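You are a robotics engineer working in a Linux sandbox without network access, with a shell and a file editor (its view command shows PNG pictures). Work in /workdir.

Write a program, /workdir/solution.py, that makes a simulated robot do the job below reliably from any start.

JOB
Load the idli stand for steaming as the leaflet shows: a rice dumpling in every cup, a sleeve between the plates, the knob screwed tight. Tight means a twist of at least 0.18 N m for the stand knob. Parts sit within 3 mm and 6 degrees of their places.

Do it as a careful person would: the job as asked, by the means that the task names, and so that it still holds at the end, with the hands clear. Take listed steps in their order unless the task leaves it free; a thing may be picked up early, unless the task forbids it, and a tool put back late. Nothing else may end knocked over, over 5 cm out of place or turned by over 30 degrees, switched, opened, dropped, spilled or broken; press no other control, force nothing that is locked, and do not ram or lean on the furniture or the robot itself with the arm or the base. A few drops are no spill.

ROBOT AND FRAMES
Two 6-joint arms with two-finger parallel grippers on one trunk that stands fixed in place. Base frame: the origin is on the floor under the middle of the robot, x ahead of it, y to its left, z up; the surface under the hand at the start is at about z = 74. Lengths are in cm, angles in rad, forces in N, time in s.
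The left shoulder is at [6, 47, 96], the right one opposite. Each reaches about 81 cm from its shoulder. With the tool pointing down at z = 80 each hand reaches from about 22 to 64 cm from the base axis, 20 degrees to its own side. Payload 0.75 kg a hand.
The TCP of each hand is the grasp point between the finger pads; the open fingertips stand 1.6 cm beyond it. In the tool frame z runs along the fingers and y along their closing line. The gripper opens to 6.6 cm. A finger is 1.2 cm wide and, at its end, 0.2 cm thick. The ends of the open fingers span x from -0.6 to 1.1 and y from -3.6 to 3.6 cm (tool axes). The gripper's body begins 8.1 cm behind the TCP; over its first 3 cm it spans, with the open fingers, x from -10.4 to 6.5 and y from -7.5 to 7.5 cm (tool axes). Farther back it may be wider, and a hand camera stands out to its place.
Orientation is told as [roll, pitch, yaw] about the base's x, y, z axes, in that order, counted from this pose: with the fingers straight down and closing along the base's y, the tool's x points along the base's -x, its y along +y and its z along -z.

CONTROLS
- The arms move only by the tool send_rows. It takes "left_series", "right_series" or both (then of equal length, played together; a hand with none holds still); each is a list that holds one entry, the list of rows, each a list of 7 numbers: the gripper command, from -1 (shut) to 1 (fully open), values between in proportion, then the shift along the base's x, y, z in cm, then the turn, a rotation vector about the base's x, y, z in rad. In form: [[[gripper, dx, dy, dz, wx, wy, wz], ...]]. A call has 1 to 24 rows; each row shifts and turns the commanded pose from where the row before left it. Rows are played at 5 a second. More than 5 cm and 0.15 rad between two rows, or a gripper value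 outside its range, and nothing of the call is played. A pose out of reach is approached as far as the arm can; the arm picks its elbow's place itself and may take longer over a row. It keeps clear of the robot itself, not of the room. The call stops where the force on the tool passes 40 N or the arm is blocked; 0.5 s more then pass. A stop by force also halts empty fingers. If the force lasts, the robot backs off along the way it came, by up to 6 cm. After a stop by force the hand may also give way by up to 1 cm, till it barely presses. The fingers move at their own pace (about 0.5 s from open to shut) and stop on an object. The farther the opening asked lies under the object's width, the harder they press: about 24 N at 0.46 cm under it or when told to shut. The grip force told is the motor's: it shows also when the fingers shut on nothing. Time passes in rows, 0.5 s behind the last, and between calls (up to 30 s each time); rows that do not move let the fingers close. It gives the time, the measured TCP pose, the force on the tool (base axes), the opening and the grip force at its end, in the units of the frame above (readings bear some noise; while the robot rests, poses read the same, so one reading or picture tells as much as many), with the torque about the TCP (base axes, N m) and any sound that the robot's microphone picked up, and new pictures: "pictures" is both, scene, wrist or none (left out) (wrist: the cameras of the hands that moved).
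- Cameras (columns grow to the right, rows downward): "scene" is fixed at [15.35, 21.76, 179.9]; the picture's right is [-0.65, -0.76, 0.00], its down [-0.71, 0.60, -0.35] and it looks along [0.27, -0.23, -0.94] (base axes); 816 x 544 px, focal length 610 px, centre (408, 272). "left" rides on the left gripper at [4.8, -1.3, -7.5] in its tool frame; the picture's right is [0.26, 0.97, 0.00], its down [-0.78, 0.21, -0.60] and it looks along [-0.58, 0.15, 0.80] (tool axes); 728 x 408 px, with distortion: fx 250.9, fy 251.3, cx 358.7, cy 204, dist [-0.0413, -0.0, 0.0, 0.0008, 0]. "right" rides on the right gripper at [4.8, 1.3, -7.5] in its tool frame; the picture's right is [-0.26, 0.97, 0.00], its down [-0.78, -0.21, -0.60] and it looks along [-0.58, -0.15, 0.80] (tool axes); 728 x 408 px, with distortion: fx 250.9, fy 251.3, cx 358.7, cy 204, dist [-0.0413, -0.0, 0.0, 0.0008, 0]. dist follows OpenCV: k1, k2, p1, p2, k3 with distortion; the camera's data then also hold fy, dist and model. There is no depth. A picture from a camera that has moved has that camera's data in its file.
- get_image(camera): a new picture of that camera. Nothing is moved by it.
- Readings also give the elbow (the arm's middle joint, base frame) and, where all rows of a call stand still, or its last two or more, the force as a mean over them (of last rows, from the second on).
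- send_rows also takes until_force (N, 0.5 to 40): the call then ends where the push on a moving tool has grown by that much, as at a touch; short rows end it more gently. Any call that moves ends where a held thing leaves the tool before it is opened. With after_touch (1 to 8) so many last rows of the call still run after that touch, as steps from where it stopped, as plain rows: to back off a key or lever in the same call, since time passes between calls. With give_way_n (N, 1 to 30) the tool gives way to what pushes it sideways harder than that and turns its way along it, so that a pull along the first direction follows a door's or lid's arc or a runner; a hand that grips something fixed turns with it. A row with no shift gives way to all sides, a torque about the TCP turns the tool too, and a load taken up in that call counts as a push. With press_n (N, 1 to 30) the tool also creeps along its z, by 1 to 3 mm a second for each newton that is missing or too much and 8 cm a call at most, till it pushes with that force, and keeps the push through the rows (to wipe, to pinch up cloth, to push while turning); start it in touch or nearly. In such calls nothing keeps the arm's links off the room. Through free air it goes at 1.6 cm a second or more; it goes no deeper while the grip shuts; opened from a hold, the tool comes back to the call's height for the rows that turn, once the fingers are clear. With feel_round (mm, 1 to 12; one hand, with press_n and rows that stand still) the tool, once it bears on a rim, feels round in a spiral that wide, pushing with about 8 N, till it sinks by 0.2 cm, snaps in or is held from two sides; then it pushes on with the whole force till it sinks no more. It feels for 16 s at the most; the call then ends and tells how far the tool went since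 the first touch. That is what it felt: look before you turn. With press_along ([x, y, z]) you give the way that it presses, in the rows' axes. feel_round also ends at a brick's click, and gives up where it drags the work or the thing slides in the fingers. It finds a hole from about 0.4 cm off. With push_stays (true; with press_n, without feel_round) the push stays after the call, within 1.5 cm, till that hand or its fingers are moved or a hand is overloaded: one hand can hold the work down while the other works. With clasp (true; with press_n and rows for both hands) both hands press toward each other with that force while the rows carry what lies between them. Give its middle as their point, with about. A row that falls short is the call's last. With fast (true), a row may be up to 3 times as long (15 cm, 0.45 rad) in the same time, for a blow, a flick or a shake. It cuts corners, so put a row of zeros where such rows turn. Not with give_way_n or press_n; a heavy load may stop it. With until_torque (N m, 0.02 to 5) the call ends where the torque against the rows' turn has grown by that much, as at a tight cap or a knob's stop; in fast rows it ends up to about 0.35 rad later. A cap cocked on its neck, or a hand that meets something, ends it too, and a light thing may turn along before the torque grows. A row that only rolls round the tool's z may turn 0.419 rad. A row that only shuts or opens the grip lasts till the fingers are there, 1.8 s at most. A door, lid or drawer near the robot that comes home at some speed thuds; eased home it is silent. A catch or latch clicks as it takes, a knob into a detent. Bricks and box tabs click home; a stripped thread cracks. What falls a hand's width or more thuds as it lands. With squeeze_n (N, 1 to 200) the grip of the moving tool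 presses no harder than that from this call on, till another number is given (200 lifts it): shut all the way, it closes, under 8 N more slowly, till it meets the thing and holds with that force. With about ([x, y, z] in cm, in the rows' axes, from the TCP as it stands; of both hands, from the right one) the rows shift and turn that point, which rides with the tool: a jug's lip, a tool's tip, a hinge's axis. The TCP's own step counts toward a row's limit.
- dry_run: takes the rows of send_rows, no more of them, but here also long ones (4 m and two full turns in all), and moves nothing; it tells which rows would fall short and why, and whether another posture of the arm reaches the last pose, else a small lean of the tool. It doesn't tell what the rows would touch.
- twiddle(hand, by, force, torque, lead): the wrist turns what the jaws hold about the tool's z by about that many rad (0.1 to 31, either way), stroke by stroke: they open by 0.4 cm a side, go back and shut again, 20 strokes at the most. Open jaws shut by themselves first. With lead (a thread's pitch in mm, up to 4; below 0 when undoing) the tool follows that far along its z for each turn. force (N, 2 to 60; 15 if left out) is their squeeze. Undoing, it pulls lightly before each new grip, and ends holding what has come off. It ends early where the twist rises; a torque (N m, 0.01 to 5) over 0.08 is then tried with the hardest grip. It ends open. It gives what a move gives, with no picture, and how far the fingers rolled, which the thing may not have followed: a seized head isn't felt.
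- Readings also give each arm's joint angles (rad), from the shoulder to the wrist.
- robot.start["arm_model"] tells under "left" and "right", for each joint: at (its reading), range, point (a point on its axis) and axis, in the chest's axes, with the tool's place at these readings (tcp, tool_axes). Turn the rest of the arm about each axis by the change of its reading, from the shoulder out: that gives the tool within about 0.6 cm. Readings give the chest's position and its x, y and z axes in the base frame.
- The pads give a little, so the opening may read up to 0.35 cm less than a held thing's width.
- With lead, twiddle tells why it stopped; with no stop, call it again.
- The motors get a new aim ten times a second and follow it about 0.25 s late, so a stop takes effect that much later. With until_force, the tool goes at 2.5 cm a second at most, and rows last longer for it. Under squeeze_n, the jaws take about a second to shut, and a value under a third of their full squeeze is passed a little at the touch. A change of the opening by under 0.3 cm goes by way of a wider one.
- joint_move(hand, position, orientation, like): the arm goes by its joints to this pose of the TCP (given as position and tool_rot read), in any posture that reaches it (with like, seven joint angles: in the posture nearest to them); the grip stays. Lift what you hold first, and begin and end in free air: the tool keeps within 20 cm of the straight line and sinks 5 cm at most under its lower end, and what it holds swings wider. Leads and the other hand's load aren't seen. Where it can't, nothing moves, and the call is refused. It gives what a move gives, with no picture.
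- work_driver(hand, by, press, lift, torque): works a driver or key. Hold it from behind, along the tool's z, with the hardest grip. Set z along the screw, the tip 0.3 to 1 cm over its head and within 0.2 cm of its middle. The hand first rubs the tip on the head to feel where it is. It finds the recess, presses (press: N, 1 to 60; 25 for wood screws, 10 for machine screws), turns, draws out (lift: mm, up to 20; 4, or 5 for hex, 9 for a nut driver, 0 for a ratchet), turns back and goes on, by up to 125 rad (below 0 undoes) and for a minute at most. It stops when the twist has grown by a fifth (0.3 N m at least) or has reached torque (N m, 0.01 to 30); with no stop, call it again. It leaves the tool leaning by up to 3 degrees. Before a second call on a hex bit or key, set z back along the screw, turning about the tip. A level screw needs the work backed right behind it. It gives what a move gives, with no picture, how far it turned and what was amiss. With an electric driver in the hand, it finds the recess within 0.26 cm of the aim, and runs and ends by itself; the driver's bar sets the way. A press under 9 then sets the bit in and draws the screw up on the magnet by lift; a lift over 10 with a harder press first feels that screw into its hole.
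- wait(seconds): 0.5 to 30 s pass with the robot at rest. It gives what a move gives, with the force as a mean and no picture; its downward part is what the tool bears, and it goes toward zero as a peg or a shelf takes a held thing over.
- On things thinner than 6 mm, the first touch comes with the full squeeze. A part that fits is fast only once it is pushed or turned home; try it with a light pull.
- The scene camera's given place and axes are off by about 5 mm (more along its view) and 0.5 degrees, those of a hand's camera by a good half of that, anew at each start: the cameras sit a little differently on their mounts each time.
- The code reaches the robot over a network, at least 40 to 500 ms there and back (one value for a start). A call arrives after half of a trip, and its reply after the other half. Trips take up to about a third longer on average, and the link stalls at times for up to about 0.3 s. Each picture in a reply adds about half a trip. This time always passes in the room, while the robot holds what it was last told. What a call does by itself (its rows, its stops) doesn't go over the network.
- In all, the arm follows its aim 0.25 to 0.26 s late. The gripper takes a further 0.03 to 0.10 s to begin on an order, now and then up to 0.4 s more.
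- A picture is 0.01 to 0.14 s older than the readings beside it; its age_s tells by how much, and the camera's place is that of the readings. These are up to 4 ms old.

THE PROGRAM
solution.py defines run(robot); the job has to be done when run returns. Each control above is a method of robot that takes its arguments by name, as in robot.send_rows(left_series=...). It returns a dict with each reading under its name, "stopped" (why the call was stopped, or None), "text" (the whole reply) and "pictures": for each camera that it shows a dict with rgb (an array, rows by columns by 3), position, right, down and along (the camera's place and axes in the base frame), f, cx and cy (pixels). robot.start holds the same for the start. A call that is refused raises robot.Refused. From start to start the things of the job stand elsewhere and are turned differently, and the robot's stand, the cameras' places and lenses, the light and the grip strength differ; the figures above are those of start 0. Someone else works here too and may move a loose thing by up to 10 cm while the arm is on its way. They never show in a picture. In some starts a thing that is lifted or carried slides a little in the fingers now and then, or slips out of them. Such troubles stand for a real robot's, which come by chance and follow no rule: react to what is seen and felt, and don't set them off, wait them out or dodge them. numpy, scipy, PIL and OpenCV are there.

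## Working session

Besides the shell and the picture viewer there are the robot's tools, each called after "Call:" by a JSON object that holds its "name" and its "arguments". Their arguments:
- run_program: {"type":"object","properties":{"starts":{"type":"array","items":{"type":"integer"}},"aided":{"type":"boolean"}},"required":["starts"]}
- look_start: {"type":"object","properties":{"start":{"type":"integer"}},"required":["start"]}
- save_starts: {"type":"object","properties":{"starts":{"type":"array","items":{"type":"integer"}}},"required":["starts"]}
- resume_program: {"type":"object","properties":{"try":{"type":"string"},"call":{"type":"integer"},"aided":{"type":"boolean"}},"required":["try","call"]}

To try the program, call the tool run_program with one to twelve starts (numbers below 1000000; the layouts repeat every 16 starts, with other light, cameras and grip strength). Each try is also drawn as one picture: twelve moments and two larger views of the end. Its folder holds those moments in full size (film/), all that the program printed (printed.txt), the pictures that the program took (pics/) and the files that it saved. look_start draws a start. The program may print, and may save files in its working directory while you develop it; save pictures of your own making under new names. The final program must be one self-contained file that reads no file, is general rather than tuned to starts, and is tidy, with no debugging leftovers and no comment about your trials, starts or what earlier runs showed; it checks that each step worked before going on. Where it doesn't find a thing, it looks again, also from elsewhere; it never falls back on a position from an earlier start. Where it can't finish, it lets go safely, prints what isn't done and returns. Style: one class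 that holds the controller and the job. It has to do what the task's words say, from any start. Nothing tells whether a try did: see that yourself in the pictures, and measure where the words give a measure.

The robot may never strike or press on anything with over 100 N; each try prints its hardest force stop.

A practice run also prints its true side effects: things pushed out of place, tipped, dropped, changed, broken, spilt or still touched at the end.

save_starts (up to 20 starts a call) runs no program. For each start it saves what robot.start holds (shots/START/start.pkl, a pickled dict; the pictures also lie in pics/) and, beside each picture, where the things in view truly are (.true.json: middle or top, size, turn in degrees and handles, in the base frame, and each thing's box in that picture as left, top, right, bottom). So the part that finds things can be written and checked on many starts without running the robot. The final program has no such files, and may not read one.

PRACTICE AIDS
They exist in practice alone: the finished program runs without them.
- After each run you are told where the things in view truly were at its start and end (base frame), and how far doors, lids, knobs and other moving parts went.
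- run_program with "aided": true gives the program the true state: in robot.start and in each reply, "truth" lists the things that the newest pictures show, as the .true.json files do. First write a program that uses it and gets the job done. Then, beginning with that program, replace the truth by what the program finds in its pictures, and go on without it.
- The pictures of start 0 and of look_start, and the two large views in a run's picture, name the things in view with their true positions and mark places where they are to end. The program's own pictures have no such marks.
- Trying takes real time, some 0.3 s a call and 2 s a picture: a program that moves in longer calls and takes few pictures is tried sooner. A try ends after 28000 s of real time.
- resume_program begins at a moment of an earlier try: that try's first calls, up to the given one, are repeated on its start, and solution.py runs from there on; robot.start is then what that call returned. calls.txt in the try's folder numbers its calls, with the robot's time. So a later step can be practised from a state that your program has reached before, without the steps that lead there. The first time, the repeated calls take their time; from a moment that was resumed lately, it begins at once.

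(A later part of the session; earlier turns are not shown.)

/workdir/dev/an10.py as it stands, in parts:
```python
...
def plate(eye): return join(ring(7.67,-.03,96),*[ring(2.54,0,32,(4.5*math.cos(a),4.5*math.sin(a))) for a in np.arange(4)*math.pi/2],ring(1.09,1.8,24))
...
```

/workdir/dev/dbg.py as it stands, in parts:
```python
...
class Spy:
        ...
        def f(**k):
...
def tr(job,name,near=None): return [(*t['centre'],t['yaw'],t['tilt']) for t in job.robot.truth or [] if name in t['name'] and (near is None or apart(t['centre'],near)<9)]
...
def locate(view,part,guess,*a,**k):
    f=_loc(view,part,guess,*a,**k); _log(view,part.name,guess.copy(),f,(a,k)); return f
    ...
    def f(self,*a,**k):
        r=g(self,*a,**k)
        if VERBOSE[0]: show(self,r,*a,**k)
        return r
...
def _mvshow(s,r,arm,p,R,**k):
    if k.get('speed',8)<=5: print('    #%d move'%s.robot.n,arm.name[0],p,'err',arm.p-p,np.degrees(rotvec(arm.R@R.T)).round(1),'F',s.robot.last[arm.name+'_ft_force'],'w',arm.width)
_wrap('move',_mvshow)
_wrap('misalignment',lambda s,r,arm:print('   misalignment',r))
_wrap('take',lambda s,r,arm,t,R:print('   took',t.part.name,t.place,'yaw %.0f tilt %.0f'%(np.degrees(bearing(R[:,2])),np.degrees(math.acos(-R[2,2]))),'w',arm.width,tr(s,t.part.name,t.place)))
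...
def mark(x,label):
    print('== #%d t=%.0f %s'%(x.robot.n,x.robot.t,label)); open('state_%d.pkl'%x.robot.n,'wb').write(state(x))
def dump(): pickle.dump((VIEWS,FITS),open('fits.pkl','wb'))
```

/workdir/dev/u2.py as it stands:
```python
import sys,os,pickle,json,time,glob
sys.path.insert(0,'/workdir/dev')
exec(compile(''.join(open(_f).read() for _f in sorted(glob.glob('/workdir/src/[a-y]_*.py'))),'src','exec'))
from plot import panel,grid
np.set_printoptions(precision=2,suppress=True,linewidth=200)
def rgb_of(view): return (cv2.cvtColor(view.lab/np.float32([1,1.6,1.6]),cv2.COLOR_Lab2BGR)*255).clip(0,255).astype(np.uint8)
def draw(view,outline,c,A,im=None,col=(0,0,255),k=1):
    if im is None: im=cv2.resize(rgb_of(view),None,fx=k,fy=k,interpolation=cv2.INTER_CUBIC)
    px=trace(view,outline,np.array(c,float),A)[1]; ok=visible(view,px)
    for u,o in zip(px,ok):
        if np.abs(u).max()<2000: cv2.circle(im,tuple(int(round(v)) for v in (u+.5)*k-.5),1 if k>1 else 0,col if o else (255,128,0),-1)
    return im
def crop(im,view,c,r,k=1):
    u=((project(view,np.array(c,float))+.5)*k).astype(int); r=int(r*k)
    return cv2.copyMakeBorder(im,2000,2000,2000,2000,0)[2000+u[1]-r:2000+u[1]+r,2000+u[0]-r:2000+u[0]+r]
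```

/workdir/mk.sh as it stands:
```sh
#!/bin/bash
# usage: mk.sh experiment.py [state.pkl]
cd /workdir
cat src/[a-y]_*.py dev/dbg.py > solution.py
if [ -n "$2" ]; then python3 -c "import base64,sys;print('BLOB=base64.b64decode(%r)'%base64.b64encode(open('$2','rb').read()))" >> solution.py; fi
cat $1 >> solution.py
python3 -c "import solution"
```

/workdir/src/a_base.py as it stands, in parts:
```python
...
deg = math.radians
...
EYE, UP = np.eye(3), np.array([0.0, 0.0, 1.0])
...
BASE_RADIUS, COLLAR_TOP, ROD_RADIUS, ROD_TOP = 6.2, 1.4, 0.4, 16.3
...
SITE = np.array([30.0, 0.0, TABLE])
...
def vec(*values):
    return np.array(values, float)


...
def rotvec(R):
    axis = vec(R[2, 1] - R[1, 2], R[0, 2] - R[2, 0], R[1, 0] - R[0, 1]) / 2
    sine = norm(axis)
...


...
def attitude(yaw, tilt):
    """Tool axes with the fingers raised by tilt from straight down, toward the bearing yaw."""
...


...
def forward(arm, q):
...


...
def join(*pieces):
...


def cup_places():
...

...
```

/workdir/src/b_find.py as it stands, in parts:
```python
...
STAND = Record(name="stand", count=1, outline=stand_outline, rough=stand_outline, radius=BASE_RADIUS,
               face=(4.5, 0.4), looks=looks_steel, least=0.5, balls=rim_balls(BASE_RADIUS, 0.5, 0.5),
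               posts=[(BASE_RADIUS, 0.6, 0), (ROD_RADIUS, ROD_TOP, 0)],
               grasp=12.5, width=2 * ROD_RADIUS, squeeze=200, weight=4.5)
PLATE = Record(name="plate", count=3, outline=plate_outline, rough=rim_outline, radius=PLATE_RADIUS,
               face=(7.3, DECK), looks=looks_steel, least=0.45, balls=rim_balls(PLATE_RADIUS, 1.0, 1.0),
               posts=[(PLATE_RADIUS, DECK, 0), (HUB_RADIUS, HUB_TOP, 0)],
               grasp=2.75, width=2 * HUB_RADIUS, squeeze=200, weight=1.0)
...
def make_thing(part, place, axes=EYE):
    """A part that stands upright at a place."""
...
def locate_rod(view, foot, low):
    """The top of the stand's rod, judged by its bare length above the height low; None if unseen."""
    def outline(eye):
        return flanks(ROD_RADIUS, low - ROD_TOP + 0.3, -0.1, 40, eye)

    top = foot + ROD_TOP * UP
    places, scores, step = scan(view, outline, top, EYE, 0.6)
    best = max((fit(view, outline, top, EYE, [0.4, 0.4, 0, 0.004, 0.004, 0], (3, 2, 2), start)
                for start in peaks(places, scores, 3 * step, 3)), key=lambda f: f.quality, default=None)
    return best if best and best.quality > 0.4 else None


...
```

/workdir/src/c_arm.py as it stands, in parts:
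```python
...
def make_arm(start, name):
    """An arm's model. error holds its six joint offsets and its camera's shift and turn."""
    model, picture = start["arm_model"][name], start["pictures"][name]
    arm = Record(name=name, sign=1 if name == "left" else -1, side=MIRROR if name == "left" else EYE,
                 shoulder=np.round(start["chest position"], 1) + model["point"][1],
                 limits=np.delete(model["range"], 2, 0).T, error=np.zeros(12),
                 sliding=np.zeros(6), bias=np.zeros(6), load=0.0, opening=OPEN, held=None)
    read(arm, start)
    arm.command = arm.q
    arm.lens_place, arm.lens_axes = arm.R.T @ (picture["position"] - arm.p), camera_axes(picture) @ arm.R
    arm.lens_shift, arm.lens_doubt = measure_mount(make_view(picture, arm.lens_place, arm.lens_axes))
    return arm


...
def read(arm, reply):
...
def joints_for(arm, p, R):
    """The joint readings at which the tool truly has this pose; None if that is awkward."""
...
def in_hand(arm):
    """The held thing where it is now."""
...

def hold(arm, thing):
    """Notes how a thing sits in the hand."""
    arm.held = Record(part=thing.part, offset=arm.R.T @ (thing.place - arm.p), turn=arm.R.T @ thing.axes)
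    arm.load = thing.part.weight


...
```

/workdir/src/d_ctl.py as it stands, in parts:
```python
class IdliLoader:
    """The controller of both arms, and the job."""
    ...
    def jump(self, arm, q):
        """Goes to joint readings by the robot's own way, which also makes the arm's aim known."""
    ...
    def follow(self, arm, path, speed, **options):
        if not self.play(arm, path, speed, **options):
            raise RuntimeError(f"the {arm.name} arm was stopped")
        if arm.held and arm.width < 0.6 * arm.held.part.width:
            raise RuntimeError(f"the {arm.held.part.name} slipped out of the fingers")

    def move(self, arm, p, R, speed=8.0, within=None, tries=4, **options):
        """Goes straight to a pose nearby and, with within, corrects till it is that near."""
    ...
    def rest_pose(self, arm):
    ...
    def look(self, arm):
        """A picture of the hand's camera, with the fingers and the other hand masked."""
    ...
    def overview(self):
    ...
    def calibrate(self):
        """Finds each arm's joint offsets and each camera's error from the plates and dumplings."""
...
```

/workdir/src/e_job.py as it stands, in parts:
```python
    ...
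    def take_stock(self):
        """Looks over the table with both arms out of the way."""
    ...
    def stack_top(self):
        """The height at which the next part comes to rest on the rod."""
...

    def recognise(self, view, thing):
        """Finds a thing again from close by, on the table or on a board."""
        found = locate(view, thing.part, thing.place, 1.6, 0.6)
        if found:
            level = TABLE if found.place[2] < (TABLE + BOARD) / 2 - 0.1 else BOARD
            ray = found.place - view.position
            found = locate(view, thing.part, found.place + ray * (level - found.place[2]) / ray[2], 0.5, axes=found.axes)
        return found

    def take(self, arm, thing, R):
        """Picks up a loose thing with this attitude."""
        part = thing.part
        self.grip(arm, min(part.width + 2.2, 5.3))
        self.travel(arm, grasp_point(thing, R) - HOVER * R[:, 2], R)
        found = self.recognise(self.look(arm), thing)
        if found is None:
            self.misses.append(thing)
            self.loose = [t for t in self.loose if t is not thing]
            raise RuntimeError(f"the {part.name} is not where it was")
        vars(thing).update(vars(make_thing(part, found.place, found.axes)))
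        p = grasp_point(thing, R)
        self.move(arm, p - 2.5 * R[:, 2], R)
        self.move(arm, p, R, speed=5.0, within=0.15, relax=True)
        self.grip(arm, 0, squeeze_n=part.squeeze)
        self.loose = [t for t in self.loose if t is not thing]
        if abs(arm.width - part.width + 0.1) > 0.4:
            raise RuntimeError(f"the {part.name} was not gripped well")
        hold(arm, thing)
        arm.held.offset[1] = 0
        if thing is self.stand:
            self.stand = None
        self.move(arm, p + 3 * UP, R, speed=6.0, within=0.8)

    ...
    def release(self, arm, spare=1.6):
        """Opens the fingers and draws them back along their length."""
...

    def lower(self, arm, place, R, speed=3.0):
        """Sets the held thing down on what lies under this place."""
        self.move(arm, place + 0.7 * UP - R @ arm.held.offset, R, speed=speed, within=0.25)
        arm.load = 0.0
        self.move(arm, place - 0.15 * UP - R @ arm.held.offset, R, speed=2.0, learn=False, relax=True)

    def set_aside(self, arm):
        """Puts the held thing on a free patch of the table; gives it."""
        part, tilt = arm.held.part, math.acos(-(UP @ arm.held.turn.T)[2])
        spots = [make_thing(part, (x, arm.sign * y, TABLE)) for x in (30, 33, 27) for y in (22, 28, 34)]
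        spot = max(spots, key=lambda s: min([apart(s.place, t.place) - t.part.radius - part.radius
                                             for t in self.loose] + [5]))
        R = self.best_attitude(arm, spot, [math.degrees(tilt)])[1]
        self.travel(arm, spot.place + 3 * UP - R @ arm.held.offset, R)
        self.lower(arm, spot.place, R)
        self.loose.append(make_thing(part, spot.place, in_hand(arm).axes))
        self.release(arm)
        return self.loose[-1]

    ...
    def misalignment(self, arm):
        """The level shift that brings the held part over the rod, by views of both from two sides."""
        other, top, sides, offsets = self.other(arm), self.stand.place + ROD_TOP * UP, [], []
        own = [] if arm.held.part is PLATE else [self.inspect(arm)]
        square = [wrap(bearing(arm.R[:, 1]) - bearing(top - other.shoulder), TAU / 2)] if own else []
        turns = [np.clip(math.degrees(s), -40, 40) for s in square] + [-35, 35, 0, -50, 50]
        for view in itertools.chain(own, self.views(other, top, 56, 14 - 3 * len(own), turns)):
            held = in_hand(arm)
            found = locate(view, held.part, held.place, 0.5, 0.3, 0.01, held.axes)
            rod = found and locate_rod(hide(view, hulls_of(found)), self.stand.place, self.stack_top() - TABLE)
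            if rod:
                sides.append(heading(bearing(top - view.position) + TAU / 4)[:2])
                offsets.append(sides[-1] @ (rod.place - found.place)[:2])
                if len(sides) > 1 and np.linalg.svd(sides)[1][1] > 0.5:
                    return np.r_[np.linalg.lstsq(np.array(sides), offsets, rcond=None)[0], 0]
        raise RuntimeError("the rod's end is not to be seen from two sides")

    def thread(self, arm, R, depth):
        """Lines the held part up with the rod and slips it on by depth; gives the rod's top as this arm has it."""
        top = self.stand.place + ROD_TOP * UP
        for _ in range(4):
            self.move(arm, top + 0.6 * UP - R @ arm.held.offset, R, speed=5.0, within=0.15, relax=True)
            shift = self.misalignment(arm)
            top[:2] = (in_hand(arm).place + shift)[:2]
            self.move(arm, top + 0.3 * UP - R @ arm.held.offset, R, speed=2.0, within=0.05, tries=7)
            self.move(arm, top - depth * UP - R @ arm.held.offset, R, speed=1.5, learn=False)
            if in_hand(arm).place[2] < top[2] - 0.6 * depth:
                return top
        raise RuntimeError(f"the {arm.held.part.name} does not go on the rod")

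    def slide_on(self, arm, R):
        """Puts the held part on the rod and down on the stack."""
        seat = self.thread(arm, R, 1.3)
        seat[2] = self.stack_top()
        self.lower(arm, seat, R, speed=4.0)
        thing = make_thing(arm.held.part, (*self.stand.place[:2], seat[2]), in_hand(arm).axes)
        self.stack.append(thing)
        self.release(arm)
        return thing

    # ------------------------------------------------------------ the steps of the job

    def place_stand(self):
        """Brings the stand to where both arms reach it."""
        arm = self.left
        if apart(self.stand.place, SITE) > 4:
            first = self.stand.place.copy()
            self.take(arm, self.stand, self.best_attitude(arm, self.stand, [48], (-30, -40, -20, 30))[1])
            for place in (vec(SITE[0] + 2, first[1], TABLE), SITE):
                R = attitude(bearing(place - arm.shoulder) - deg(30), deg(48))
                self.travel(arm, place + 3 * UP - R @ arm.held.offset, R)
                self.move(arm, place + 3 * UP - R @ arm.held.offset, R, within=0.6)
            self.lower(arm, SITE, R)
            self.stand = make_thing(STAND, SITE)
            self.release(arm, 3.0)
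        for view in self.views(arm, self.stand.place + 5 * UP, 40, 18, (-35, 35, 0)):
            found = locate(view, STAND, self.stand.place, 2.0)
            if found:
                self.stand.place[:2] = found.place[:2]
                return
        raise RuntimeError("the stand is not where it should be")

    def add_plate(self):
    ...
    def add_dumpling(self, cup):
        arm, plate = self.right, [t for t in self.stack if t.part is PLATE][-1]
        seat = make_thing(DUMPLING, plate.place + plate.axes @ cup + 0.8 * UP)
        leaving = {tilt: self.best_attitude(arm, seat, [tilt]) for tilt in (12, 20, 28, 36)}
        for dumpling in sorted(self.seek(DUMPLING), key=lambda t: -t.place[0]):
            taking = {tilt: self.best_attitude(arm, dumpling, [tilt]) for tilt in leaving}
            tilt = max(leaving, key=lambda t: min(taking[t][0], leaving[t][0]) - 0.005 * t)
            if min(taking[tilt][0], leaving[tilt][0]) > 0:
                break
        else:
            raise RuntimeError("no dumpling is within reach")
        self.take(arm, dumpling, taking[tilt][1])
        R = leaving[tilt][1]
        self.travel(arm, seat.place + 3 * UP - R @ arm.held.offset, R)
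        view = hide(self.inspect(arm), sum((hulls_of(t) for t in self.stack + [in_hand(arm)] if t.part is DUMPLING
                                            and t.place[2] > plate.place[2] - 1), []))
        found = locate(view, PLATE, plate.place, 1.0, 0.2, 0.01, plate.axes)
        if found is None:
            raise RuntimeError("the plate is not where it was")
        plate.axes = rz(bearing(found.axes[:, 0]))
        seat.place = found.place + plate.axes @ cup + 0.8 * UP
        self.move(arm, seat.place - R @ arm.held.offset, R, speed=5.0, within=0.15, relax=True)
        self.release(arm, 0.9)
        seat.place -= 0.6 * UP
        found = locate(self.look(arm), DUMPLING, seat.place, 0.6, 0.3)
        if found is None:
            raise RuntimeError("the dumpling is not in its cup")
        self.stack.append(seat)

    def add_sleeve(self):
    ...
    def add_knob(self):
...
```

```bash
cd /workdir && python3 - <<'E'
def sub(f,a,b,new):
    s=open(f).read(); i=s.index(a); j=s.index(b,i); open(f,'w').write(s[:i]+new+s[j:])
def rep(f,a,b):
    s=open(f).read(); assert a in s,a; open(f,'w').write(s.replace(a,b))
J='src/e_job.py'
sub(J,'    def recognise','    def take(self','')
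rep(J,"found = self.recognise(self.look(arm), thing)","found = locate(self.look(arm), part, thing.place, 1.6, 0.6)")
rep(J,"        hold(arm, thing)\n","        hold(arm, thing)\n        arm.gripped = arm.width\n")
rep('src/d_ctl.py',"arm.width < 0.6 * arm.held.part.width","arm.width < 0.78 * arm.gripped")
rep('src/c_arm.py',"held=None)","held=None, gripped=0.0)")
rep('src/b_find.py',"best.quality > 0.4 else","best.quality > 0.2 else")
sub(J,'    def lower(self','    def set_aside','''    def lower(self, arm, place, R, first=1.0):
        """Lets the held thing down over a place, in steps from the height first on, till it rests."""
        p = place - R @ arm.held.offset
        heights = np.linspace(arm.p[2] - p[2], first, int(abs(arm.p[2] - p[2] - first) / 3.5) + 2)[1:]
        for height in [*heights, *np.arange(first - 0.5, -2.1, -0.5)]:
            self.move(arm, p + height * UP, R, speed=4.0, learn=height >= first)
            if arm.p[2] - p[2] - height > 0.6 + 0.06 * arm.load:
                arm.load = 0.0
                self.move(arm, arm.p, arm.R, learn=False, relax=True)
                return arm.p[2] - p[2]
        raise RuntimeError(f"the {arm.held.part.name} finds nothing to rest on")

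''')
rep(J,"self.lower(arm, SITE, R)","self.lower(arm, SITE, R, first=2.5)")
rep(J,"locate(view, STAND, self.stand.place, 2.0)","locate(view, STAND, self.stand.place, 2.0, 0.6)")
rep(J,"locate(view, held.part, held.place, 0.5, 0.3, 0.01, held.axes)","locate(view, held.part, held.place, 0.8, 0.5, 0.01, held.axes)")
rep(J,"locate(view, PLATE, plate.place, 1.0, 0.2, 0.01, plate.axes)","locate(view, PLATE, plate.place, 1.0, 0.5, 0.01, plate.axes)")
sub(J,'    def thread(self','    # ------------------------------------------------------------ the steps','''    def thread(self, arm, R, depth):
        """Lines the held part up with the rod and slips it on by depth; gives the rod's top as this arm has it."""
        top = self.stand.place + ROD_TOP * UP
        for _ in range(4):
            self.move(arm, top + UP - R @ arm.held.offset, R, speed=5.0, within=0.2, relax=True)
            shift = self.misalignment(arm)
            top[:2] = (in_hand(arm).place + shift)[:2]
            self.move(arm, top + 0.5 * UP - R @ arm.held.offset, R, speed=2.0, within=0.12)
            self.move(arm, top - depth * UP - R @ arm.held.offset, R, speed=1.5, learn=False)
            if in_hand(arm).place[2] < top[2] - 0.6 * depth:
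                return top
        raise RuntimeError(f"the {arm.held.part.name} does not go on the rod")

    def slide_on(self, arm, R):
        """Puts the held part on the rod and down on the stack."""
        seat = self.thread(arm, R, 1.6)
        seat[2] = self.stack_top()
        print("   rests at", self.lower(arm, seat, R))
        thing = make_thing(arm.held.part, (*self.stand.place[:2], seat[2]), in_hand(arm).axes)
        self.stack.append(thing)
        self.release(arm)
        return thing

''')
rep('dev/dbg.py',"print('   misalignment',r))","print('   misalignment',r,'true',[vec(*tr(s,'stand')[0][:2])-t[:2] for t in tr(s,arm.held.part.name,SITE) if t[2]>90 and tr(s,'stand')]))")
rep('dev/dbg.py',"if k.get('speed',8)<=5:","if k.get('speed',8)<=5 and VERBOSE[0]>1:")
E
cat > dev/e6.py <<'E'
def run(robot):
    r=SPY[0]=Spy(robot); x=IdliLoader(r); L,R=x.arms; VERBOSE[0]=2
    try:
        for a in x.arms: x.jump(a,joints_for(a,*x.rest_pose(a)))
        x.calibrate()
        x.take_stock()
        mark(x,'stand'); x.place_stand(); print(x.stand.place,tr(x,'stand'))
        for level in range(3):
            mark(x,'plate'); x.add_plate(); x.overview(); print('T',tr(x,'stand'),tr(x,'plate',SITE),x.stack[-1].place,np.degrees(rotvec(x.stack[-1].axes)))
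            for cup in cup_places():
                mark(x,'dumpling'); x.add_dumpling(cup); print('T',tr(x,'dumpling',SITE),tr(x,'plate',SITE))
            if level<2: mark(x,'sleeve'); x.add_sleeve(); print('T',tr(x,'sleeve',SITE))
        mark(x,'knob'); x.add_knob()
        mark(x,'end')
    except Exception as e: print(''.join(traceback.format_tb(e.__traceback__)[1:]).count('\n'),[f.name for f in traceback.extract_tb(e.__traceback__)],repr(e))
    dump(); print('.'*1500)
E
./mk.sh dev/e6.py
```

```text
(no output)
```

Call:
{"name": "run_program", "arguments": {"starts": [1,6], "aided": true}}

```text
start 1: the program ran to its end; ended at 230 s after 122 calls; force stops 0; side effects: is dumpling9 is still touched; picture: runs/011_start1/film.png
truly, at the start (base frame, cm): idli stand middle [54.2, 16.6, 82.2], turned -86.0 degrees; idli plate middle [48.5, 52.5, 76.5], turned 90.0 degrees; rice dumpling middle [44.0, -0.4, 76.6], turned 88.0 degrees; rice dumpling middle [44.0, -6.8, 76.6], turned 138.0 degrees; rice dumpling middle [43.4, -13.2, 76.6], turned -172.0 degrees; rice dumpling middle [43.5, -19.6, 76.6], turned -122.0 degrees; spacer sleeve middle [63.1, -3.8, 75.8], turned -91.0 degrees; idli plate middle [48.5, 35.5, 76.5], turned 107.0 degrees; rice dumpling middle [50.4, -1.0, 76.6], turned 108.0 degrees; rice dumpling middle [50.5, -7.4, 76.6], turned 158.0 degrees; rice dumpling middle [49.9, -13.8, 76.6], turned -152.0 degrees; rice dumpling middle [51.3, -21.8, 76.6], turned 31.0 degrees; spacer sleeve middle [64.7, -9.7, 75.8], turned 88.0 degrees; idli plate middle [62.7, 44.0, 76.5], turned 124.0 degrees; rice dumpling middle [56.9, -1.6, 76.6], turned 128.0 degrees; rice dumpling middle [57.0, -8.0, 76.6], turned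 178.0 degrees
truly, at the end (base frame, cm): idli stand middle [29.9, -0.4, 82.2], turned -107.0 degrees; idli plate middle [29.9, -0.5, 77.4], turned 65.0 degrees; rice dumpling middle [44.0, -0.4, 76.6], turned 88.0 degrees; rice dumpling middle [44.0, -6.8, 76.6], turned 138.0 degrees; rice dumpling middle [43.4, -13.2, 76.6], turned -172.0 degrees; rice dumpling middle [43.5, -19.6, 76.6], turned -122.0 degrees; spacer sleeve middle [63.1, -3.8, 75.8], turned -91.0 degrees; idli plate middle [48.5, 35.5, 76.5], turned 107.0 degrees; rice dumpling middle [50.4, -1.0, 76.6], turned 108.0 degrees; rice dumpling middle [50.5, -7.4, 76.6], turned 158.0 degrees; rice dumpling middle [49.9, -13.8, 76.6], turned -152.0 degrees; rice dumpling middle [51.3, -21.8, 76.6], turned 31.0 degrees; spacer sleeve middle [64.7, -9.7, 75.8], turned 88.0 degrees; idli plate middle [62.7, 44.0, 76.5], turned 124.0 degrees; rice dumpling middle [28.4, 3.7, 77.7], turned 50.0 degrees; rice dumpling middle [25.9, -2.1, 79.9], turned 87.0 degrees
 dumpling [28.3   3.98 75.93] ('d', [-0.0, -0.01, 0.12], 'q 0.82 seen 1.00', [-0.0, 0.0, 0.0])
T [(28.4, 3.7, 77.7, 50.0, 0)] [(29.9, -0.5, 77.4, 65.0, 0)]
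== #110 t=203 dumpling
    #114 dumpling [56.79 -8.2  74.86] ('d', [-0.01, -0.17, 0.06], 'q 0.94 seen 1.00', [-0.0, 0.0, -0.0])
    #116 move r [56.74 -8.65 77.41] err [0.09 0.06 0.08] [-0.1 -0.2  0.1] F [-0.2, 1.0, 0.4] w 5.24
   took dumpling [56.78 -8.37 74.92] yaw 82 tilt 36 w 3.62 [(50.5, -7.4, 76.6, 158.0, 0), (49.9, -13.8, 76.6, -152.0, 0), (56.7, -8.0, 78.9, 178.0, 1)]
    #121 dumpling [25.75 -1.8  79.36] ('d', [0.04, 0.03, -0.03], 'q 0.78 seen 0.68', [0.4, -0.5, -91.1])
    #121 plate [29.99 -0.32 75.4 ] ('d', [-0.27, 0.04, 0.34], 'q 0.89 seen 0.39', [-0.1, 0.2, 19.2])
  #122 send_rows None ["right hand out of reach, approached as far as the arm can: row 2 (row 2: the arm would meet the robot's body; short by 0.4 cm and 0.0 rad)"]
10 ['run', 'add_dumpling', 'f', 'move', 'follow'] RuntimeError('the right arm was stopped')
............................................................................................................................................................................................................................................................................................................................................................................................................................................................................................................................................................................................................................................................................................................................................................................................................................................................................................................................................................................................................................................................................................................................................................................................................................................................................................................................................................................................................................................................................................................................................................

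start 6: the program ran to its end; ended at 200 s after 116 calls; force stops 0; side effects: none; picture: runs/011_start6/film.png
truly, at the start (base frame, cm): idli stand middle [52.5, 11.4, 82.2], turned -85.0 degrees; idli plate middle [48.5, 47.5, 76.5], turned 90.0 degrees; rice dumpling middle [42.7, -4.7, 76.6], turned -173.0 degrees; rice dumpling middle [44.0, -11.1, 76.6], turned 139.0 degrees; rice dumpling middle [43.6, -17.5, 76.6], turned -171.0 degrees; rice dumpling middle [43.7, -23.9, 76.6], turned -121.0 degrees; spacer sleeve middle [64.9, -6.5, 75.8], turned 89.0 degrees; idli plate middle [48.5, 30.5, 76.5], turned 107.0 degrees; rice dumpling middle [50.3, -5.1, 76.6], turned 109.0 degrees; rice dumpling middle [50.5, -11.5, 76.6], turned 159.0 degrees; rice dumpling middle [50.0, -17.9, 76.6], turned -151.0 degrees; rice dumpling middle [50.2, -24.3, 76.6], turned -101.0 degrees; spacer sleeve middle [64.7, -13.5, 75.8], turned 89.0 degrees; idli plate middle [62.7, 39.0, 76.5], turned 124.0 degrees; rice dumpling middle [56.8, -5.6, 76.6], turned 129.0 degrees; rice dumpling middle [57.0, -12.0, 76.6], turned 179.0 degrees
truly, at the end (base frame, cm): idli stand middle [30.1, -0.3, 82.2], turned -104.0 degrees; idli plate middle [30.2, -0.4, 77.4], turned 71.0 degrees; rice dumpling middle [42.7, -4.7, 76.6], turned -173.0 degrees; rice dumpling middle [44.0, -11.1, 76.6], turned 139.0 degrees; rice dumpling middle [43.6, -17.5, 76.6], turned -171.0 degrees; rice dumpling middle [43.7, -23.9, 76.6], turned -121.0 degrees; spacer sleeve middle [64.9, -6.5, 75.8], turned 89.0 degrees; idli plate middle [48.5, 30.5, 76.5], turned 107.0 degrees; rice dumpling middle [50.3, -5.1, 76.6], turned 109.0 degrees; rice dumpling middle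 [50.5, -11.5, 76.6], turned 159.0 degrees; rice dumpling middle [50.0, -17.9, 76.6], turned -151.0 degrees; rice dumpling middle [50.2, -24.3, 76.6], turned -101.0 degrees; spacer sleeve middle [64.7, -13.5, 75.8], turned 89.0 degrees; idli plate middle [62.7, 39.0, 76.5], turned 124.0 degrees; rice dumpling middle [28.3, 3.7, 77.7], turned 81.0 degrees; rice dumpling middle [34.1, 1.6, 77.7], turned -80.0 degrees
01 -5.66 74.87] ('d', [-0.19, -0.11, 0.11], 'q 0.98 seen 1.00', [-0.0, 0.0, -0.0])
    #103 move r [56.67 -5.83 77.5 ] err [-0.04 -0.04 -0.11] [ 0.1  0.3 -0.1] F [0.2, 0.0, -0.5] w 5.25
   took dumpling [56.82 -5.76 74.98] yaw 24 tilt 28 w 3.53 [(50.3, -5.1, 76.6, 109.0, 0), (50.5, -11.5, 76.6, 159.0, 0), (56.9, -5.4, 79.6, 129.0, 0)]
    #108 dumpling [28.12  3.66 79.32] ('d', [-0.02, -0.04, 0.02], 'q 0.82 seen 0.65', [-0.5, -0.6, -47.5])
    #108 plate [30.   -0.23 75.4 ] ('d', [0.31, -0.29, 0.32], 'q 0.75 seen 0.47', [-0.0, -0.1, 26.0])
    #109 move r [28.16  3.65 78.92] err [ 0.06 -0.03  0.12] [-0.  -0.4 -0.5] F [-0.1, -1.4, 0.0] w 3.53
    #112 dumpling [28.34  3.52 75.92] ('d', [0.09, 0.03, 0.13], 'q 0.70 seen 1.00', [0.0, -0.0, 0.0])
T [(28.3, 3.7, 77.7, 81.0, 0), (34.1, 1.6, 77.7, -80.0, 0)] [(30.2, -0.4, 77.4, 71.0, 0)]
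== #112 t=190 dumpling
    #116 dumpling [ 56.92 -24.94  74.9 ] None
7 ['run', 'add_dumpling', 'f', 'take'] RuntimeError('the dumpling is not where it was')
............................................................................................................................................................................................................................................................................................................................................................................................................................................................................................................................................................................................................................................................................................................................................................................................................................................................................................................................................................................................................................................................................................................................................................................................................................................................................................................................................................................................................................................................................................................................................................
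```

```bash
cd /workdir && sed -i "s/dump(); print('.'\*1500)/dump()/" dev/e6.py; sed -n '/== #.* stand/,/== #.* dumpling/p' runs/011_start1/printed.txt | cut -c1-150 | grep -v "^\.\." | head -48; grep -E "misal|rests|rod|^T" runs/011_start6/printed.txt | cut -c1-170; python3 dev/show.py 011_start6 108,112,116 0.75
```

```text
== #26 t=56 stand
    #29 stand [54.27 16.38 74.  ] ('d', [0.2, -0.01, -0.3], 'q 0.82 seen 0.48', [0.2, 0.1, 0.0])
    #31 move l [54.44 16.47 86.69] err [0.01 0.   0.01] [ 0.2 -0.2 -0. ] F [-0.8, -0.7, -1.1] w 2.99
   took stand [54.47 16.38 73.7 ] yaw -72 tilt 48 w 0.74 [(54.2, 16.6, 84.6, -86.0, 0)]
    #38 move l [30.    0.05 89.54] err [-0.03  0.07 -0.05] [ 0.1  0.  -0. ] F [1.0, -0.4, -4.0] w 0.74
    #39 move l [30.    0.05 89.04] err [-0.04  0.11 -0.15] [ 0.4 -0.  -0.2] F [-0.3, 0.0, -3.8] w 0.74
    #40 move l [30.    0.05 88.54] err [-0.03  0.06  0.03] [ 0.2 -0.2 -0.4] F [0.4, 0.4, -4.4] w 0.74
    #41 move l [30.    0.05 88.04] err [-0.03  0.02 -0.03] [ 0.4 -0.2 -0.2] F [0.8, 0.4, -3.7] w 0.74
    #42 move l [30.    0.05 87.54] err [ 0.03  0.04 -0.03] [ 0.3 -0.  -0.2] F [-0.4, -1.1, -4.3] w 0.74
    #43 move l [30.    0.05 87.04] err [-0.02  0.01 -0.02] [ 0.4  0.1 -0.1] F [0.3, -0.1, -3.3] w 0.74
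    #44 move l [30.    0.05 86.54] err [-0.08 -0.01  0.13] [ 0.3 -0.1 -0.2] F [-0.3, 0.2, -2.6] w 0.74
    #45 move l [30.    0.05 86.04] err [ 0.03 -0.15  0.63] [-0.4 -0.1 -0.1] F [-1.9, 1.9, 3.0] w 0.74
    #46 move l [30.    0.05 85.54] err [ 0.06 -0.24  1.13] [-0.8 -0.2  0.1] F [-1.9, 3.7, 5.9] w 0.74
    #51 stand [30.  0. 74.] ('d', [-0.01, -0.32, -0.48], 'q 0.87 seen 0.84', [0.0, 0.2, 0.0])
[29.99 -0.32 74.  ] [(29.8, -0.1, 82.2, -107.0, 0)]
== #51 t=92 plate
    #54 plate [48.88 52.38 74.68] ('d', [-0.1, -0.01, 0.27], 'q 0.76 seen 0.76', [0.0, -0.1, 44.7])
    #56 move l [48.74 52.71 78.59] err [ 0.02 -0.03 -0.11] [-0.1  0.2 -0.1] F [0.9, 1.2, -0.3] w 4.37
   took plate [48.78 52.37 74.96] yaw -83 tilt 40 w 2.11 [(48.4, 52.5, 79.4, 90.0, 0)]
    #61 plate [30.17 -0.23 93.14] ('d', [0.05, -0.04, -0.04], 'q 0.82 seen 0.52', [-0.4, -0.3, 19.7])
    #62 move l [30.05  0.05 94.87] err [-0.09  0.03 -0.06] [0.3 0.  0.2] F [-0.5, 0.6, -2.7] w 2.11
    #64 plate [29.94 -0.3  91.28] ('d', [-0.38, 0.45, 0.24], 'q 0.82 seen 0.69', [-0.1, -0.2, 19.2])
    #64 rod [29.99 -0.32 90.3 ] ('d', [-0.19, 0.41, 0.0], 'q 0.90 seen 0.34', [0.0, 0.0, 0.0])
    #67 plate [29.99 -0.3  91.31] ('d', [-0.4, 0.36, 0.29], 'q 0.77 seen 0.73', [-0.1, -0.4, 19.4])
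    #67 rod [29.99 -0.32 90.3 ] ('d', [-0.24, -0.03, 0.0], 'q 0.63 seen 0.33', [-0.0, 0.0, 0.0])
   misalignment [ 0.14 -0.09  0.  ] true [array([ 0.2, -0.1])]
    #68 move l [30.19 -0.03 94.37] err [ 0.03 -0.03  0.06] [-0.  -0.3  0. ] F [-2.3, 4.2, -1.1] w 2.11
    #69 move l [30.19 -0.03 92.27] err [ 0.03  0.02 -0.07] [ 0.3 -0.1 -0.2] F [0.9, 0.1, 0.5] w 2.11
    #70 move l [30.19 -0.03 89.14] err [-0.04 -0.02 -0.  ] [ 0.1 -0.1 -0.3] F [0.7, -0.4, -0.8] w 2.11
    #71 move l [30.19 -0.03 86.08] err [-0.07  0.07 -0.17] [0.3 0.5 0.1] F [-0.2, -0.5, -0.3] w 2.11
    #72 move l [30.19 -0.03 83.03] err [0.03 0.01 0.03] [-0.   0.  -0.3] F [0.1, 1.1, 0.4] w 2.11
    #73 move l [30.19 -0.03 79.97] err [-0.02  0.01  0.03] [ 0.1 -0.3  0.1] F [0.6, -1.0, 0.6] w 2.11
    #74 move l [30.19 -0.03 79.47] err [0.   0.02 0.  ] [-0.2 -0.   0.1] F [-3.0, 3.3, 0.3] w 2.11
    #75 move l [30.19 -0.03 78.97] err [-0.04 -0.    0.08] [-0.2  0.2  0. ] F [-1.4, 4.2, 2.5] w 2.11
    #76 move l [30.19 -0.03 78.47] err [ 0.05 -0.21  0.58] [-0.6  0.3  0.2] F [-3.2, 7.1, 6.0] w 2.1
    #77 move l [30.19 -0.03 77.97] err [ 0.11 -0.32  1.06] [-1.2  0.1  0.5] F [-2.5, 5.9, 12.8] w 2.1
   rests at 0.04904337062092168
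T [(29.9, -0.4, 82.2, -107.0, 0)] [(29.9, -0.5, 77.4, 64.0, 0)] [29.99 -0.32 75.4 ] [ 0.    0.   20.14]
== #82 t=151 dumpling
    #64 rod [30.   -0.23 90.3 ] ('d', [0.0, 0.16, 0.0], 'q 0.83 seen 0.34', [-0.0, -0.0, -0.0])
    #67 rod [30.   -0.23 90.3 ] ('d', [0.09, 0.0, 0.0], 'q 0.52 seen 0.30', [-0.0, 0.0, -0.0])
   misalignment [0.11 0.   0.  ] true [array([0.1, 0.1])]
   rests at 0.3833811348120406
T [(30.1, -0.3, 82.2, -104.0, 0)] [(30.2, -0.4, 77.4, 71.0, 0)] [30.   -0.23 75.4 ] [ 0.    0.   26.05]
T [(34.1, 1.6, 77.7, -80.0, 0)] [(30.2, -0.4, 77.4, 71.0, 0)]
T [(28.3, 3.7, 77.7, 81.0, 0), (34.1, 1.6, 77.7, -80.0, 0)] [(30.2, -0.4, 77.4, 71.0, 0)]
```

View /workdir/dev/a.png

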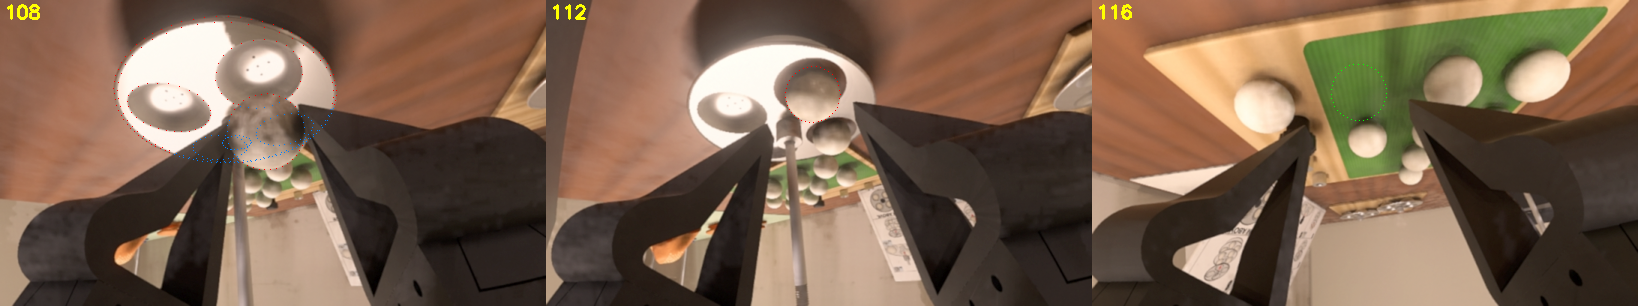

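```bash
cd /workdir && cat > dev/e8.py <<'E'
import re
def run(robot):
    x=IdliLoader(robot); L,R=x.arms
    for a in x.arms: x.jump(a,joints_for(a,*x.rest_pose(a)))
    a=R; p0,R0=forward(a,a.command); out=[]
    for yaw,tilt in ((0,0),(0,36),(60,36),(25,56),(110,30)):
      for z in (79,88,97,105):
        line=[]
        for y in (12,4,-4,-12,-20):
            A=attitude(deg(yaw),deg(tilt)); p=vec(40 if tilt<50 else 45,y,z) if y<0 else vec(32 if tilt<50 else 40,y,z)
            rows=[[1,*(p-p0),*rotvec(A@R0.T)]]+[[1,-1.2,0,0,0,0,0]]*23
            t=robot.dry_run(right_series=[[[float(v) for v in r] for r in rows]])['text']
            m=re.findall(r"row (\d+)[^;)]*?body",t)
            if not out: print(t[:600])
            out.append(t); line.append(round(p[0]-1.2*(int(m[0])-1),1) if m else None)
        print(yaw,tilt,z,line)
    pickle.dump(out,open('out.pkl','wb'))
E
./mk.sh dev/e8.py
```

```text
(no output)
```

Call:
{"name": "run_program", "arguments": {"starts": [1]}}

```text
start 1: the program ran to its end; ended at 25 s after 102 calls; force stops 0; side effects: none; picture: runs/012_start1/film.png
truly, at the start (base frame, cm): idli stand middle [54.2, 16.6, 82.2], turned -86.0 degrees; idli plate middle [48.5, 52.5, 76.5], turned 90.0 degrees; rice dumpling middle [44.0, -0.4, 76.6], turned 88.0 degrees; rice dumpling middle [44.0, -6.8, 76.6], turned 138.0 degrees; rice dumpling middle [43.4, -13.2, 76.6], turned -172.0 degrees; rice dumpling middle [43.5, -19.6, 76.6], turned -122.0 degrees; spacer sleeve middle [63.1, -3.8, 75.8], turned -91.0 degrees; idli plate middle [48.5, 35.5, 76.5], turned 107.0 degrees; rice dumpling middle [50.4, -1.0, 76.6], turned 108.0 degrees; rice dumpling middle [50.5, -7.4, 76.6], turned 158.0 degrees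; rice dumpling middle [49.9, -13.8, 76.6], turned -152.0 degrees; rice dumpling middle [51.3, -21.8, 76.6], turned 31.0 degrees; spacer sleeve middle [64.7, -9.7, 75.8], turned 88.0 degrees; idli plate middle [62.7, 44.0, 76.5], turned 124.0 degrees; rice dumpling middle [56.9, -1.6, 76.6], turned 128.0 degrees; rice dumpling middle [57.0, -8.0, 76.6], turned 178.0 degrees
truly, at the end (base frame, cm): idli stand middle [54.2, 16.6, 82.2], turned -86.0 degrees; idli plate middle [48.5, 52.5, 76.5], turned 90.0 degrees; rice dumpling middle [44.0, -0.4, 76.6], turned 88.0 degrees; rice dumpling middle [44.0, -6.8, 76.6], turned 138.0 degrees; rice dumpling middle [43.4, -13.2, 76.6], turned -172.0 degrees; rice dumpling middle [43.5, -19.6, 76.6], turned -122.0 degrees; spacer sleeve middle [63.1, -3.8, 75.8], turned -91.0 degrees; idli plate middle [48.5, 35.5, 76.5], turned 107.0 degrees; rice dumpling middle [50.4, -1.0, 76.6], turned 108.0 degrees; rice dumpling middle [50.5, -7.4, 76.6], turned 158.0 degrees; rice dumpling middle [49.9, -13.8, 76.6], turned -152.0 degrees; rice dumpling middle [51.3, -21.8, 76.6], turned 31.0 degrees; spacer sleeve middle [64.7, -9.7, 75.8], turned 88.0 degrees; idli plate middle [62.7, 44.0, 76.5], turned 124.0 degrees; rice dumpling middle [56.9, -1.6, 76.6], turned 128.0 degrees; rice dumpling middle [57.0, -8.0, 76.6], turned 178.0 degrees
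right hand would fall short: row 1, 2, 3, 4, 5, 6, 7, 8, 9, 10, 11, 12, 13, 14, 15, 16, 17, 18, 19, 20, 21, 22, 23, 24 (row 1: joint 2 at its end (1 is at the shoulder); short by 4.9 cm and 0.105 rad; no clear posture reaches the last pose from here)
0 0 79 [None, np.float64(20.0), np.float64(19.6), np.float64(19.6), np.float64(19.6)]
0 0 88 [None, None, None, None, None]
0 0 97 [None, None, None, None, None]
0 0 105 [None, None, None, None, None]
0 36 79 [None, np.float64(27.2), np.float64(26.8), np.float64(26.8), np.float64(26.8)]
0 36 88 [None, None, None, None, None]
0 36 97 [None, None, None, None, None]
0 36 105 [None, None, None, None, None]
60 36 79 [np.float64(24.8), np.float64(24.8), None, None, np.float64(25.6)]
60 36 88 [None, None, None, None, None]
60 36 97 [None, None, None, None, None]
60 36 105 [None, None, None, None, None]
25 56 79 [np.float64(28.0), np.float64(30.4), np.float64(29.4), np.float64(29.4), np.float64(29.4)]
25 56 88 [None, None, None, None, None]
25 56 97 [None, None, None, None, None]
25 56 105 [None, None, None, None, None]
110 30 79 [np.float64(22.4), np.float64(22.4), np.float64(22.0), np.float64(22.0), np.float64(22.0)]
110 30 88 [None, None, None, None, None]
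110 30 97 [None, None, None, None, None]
110 30 105 [None, None, None, None, None]
```

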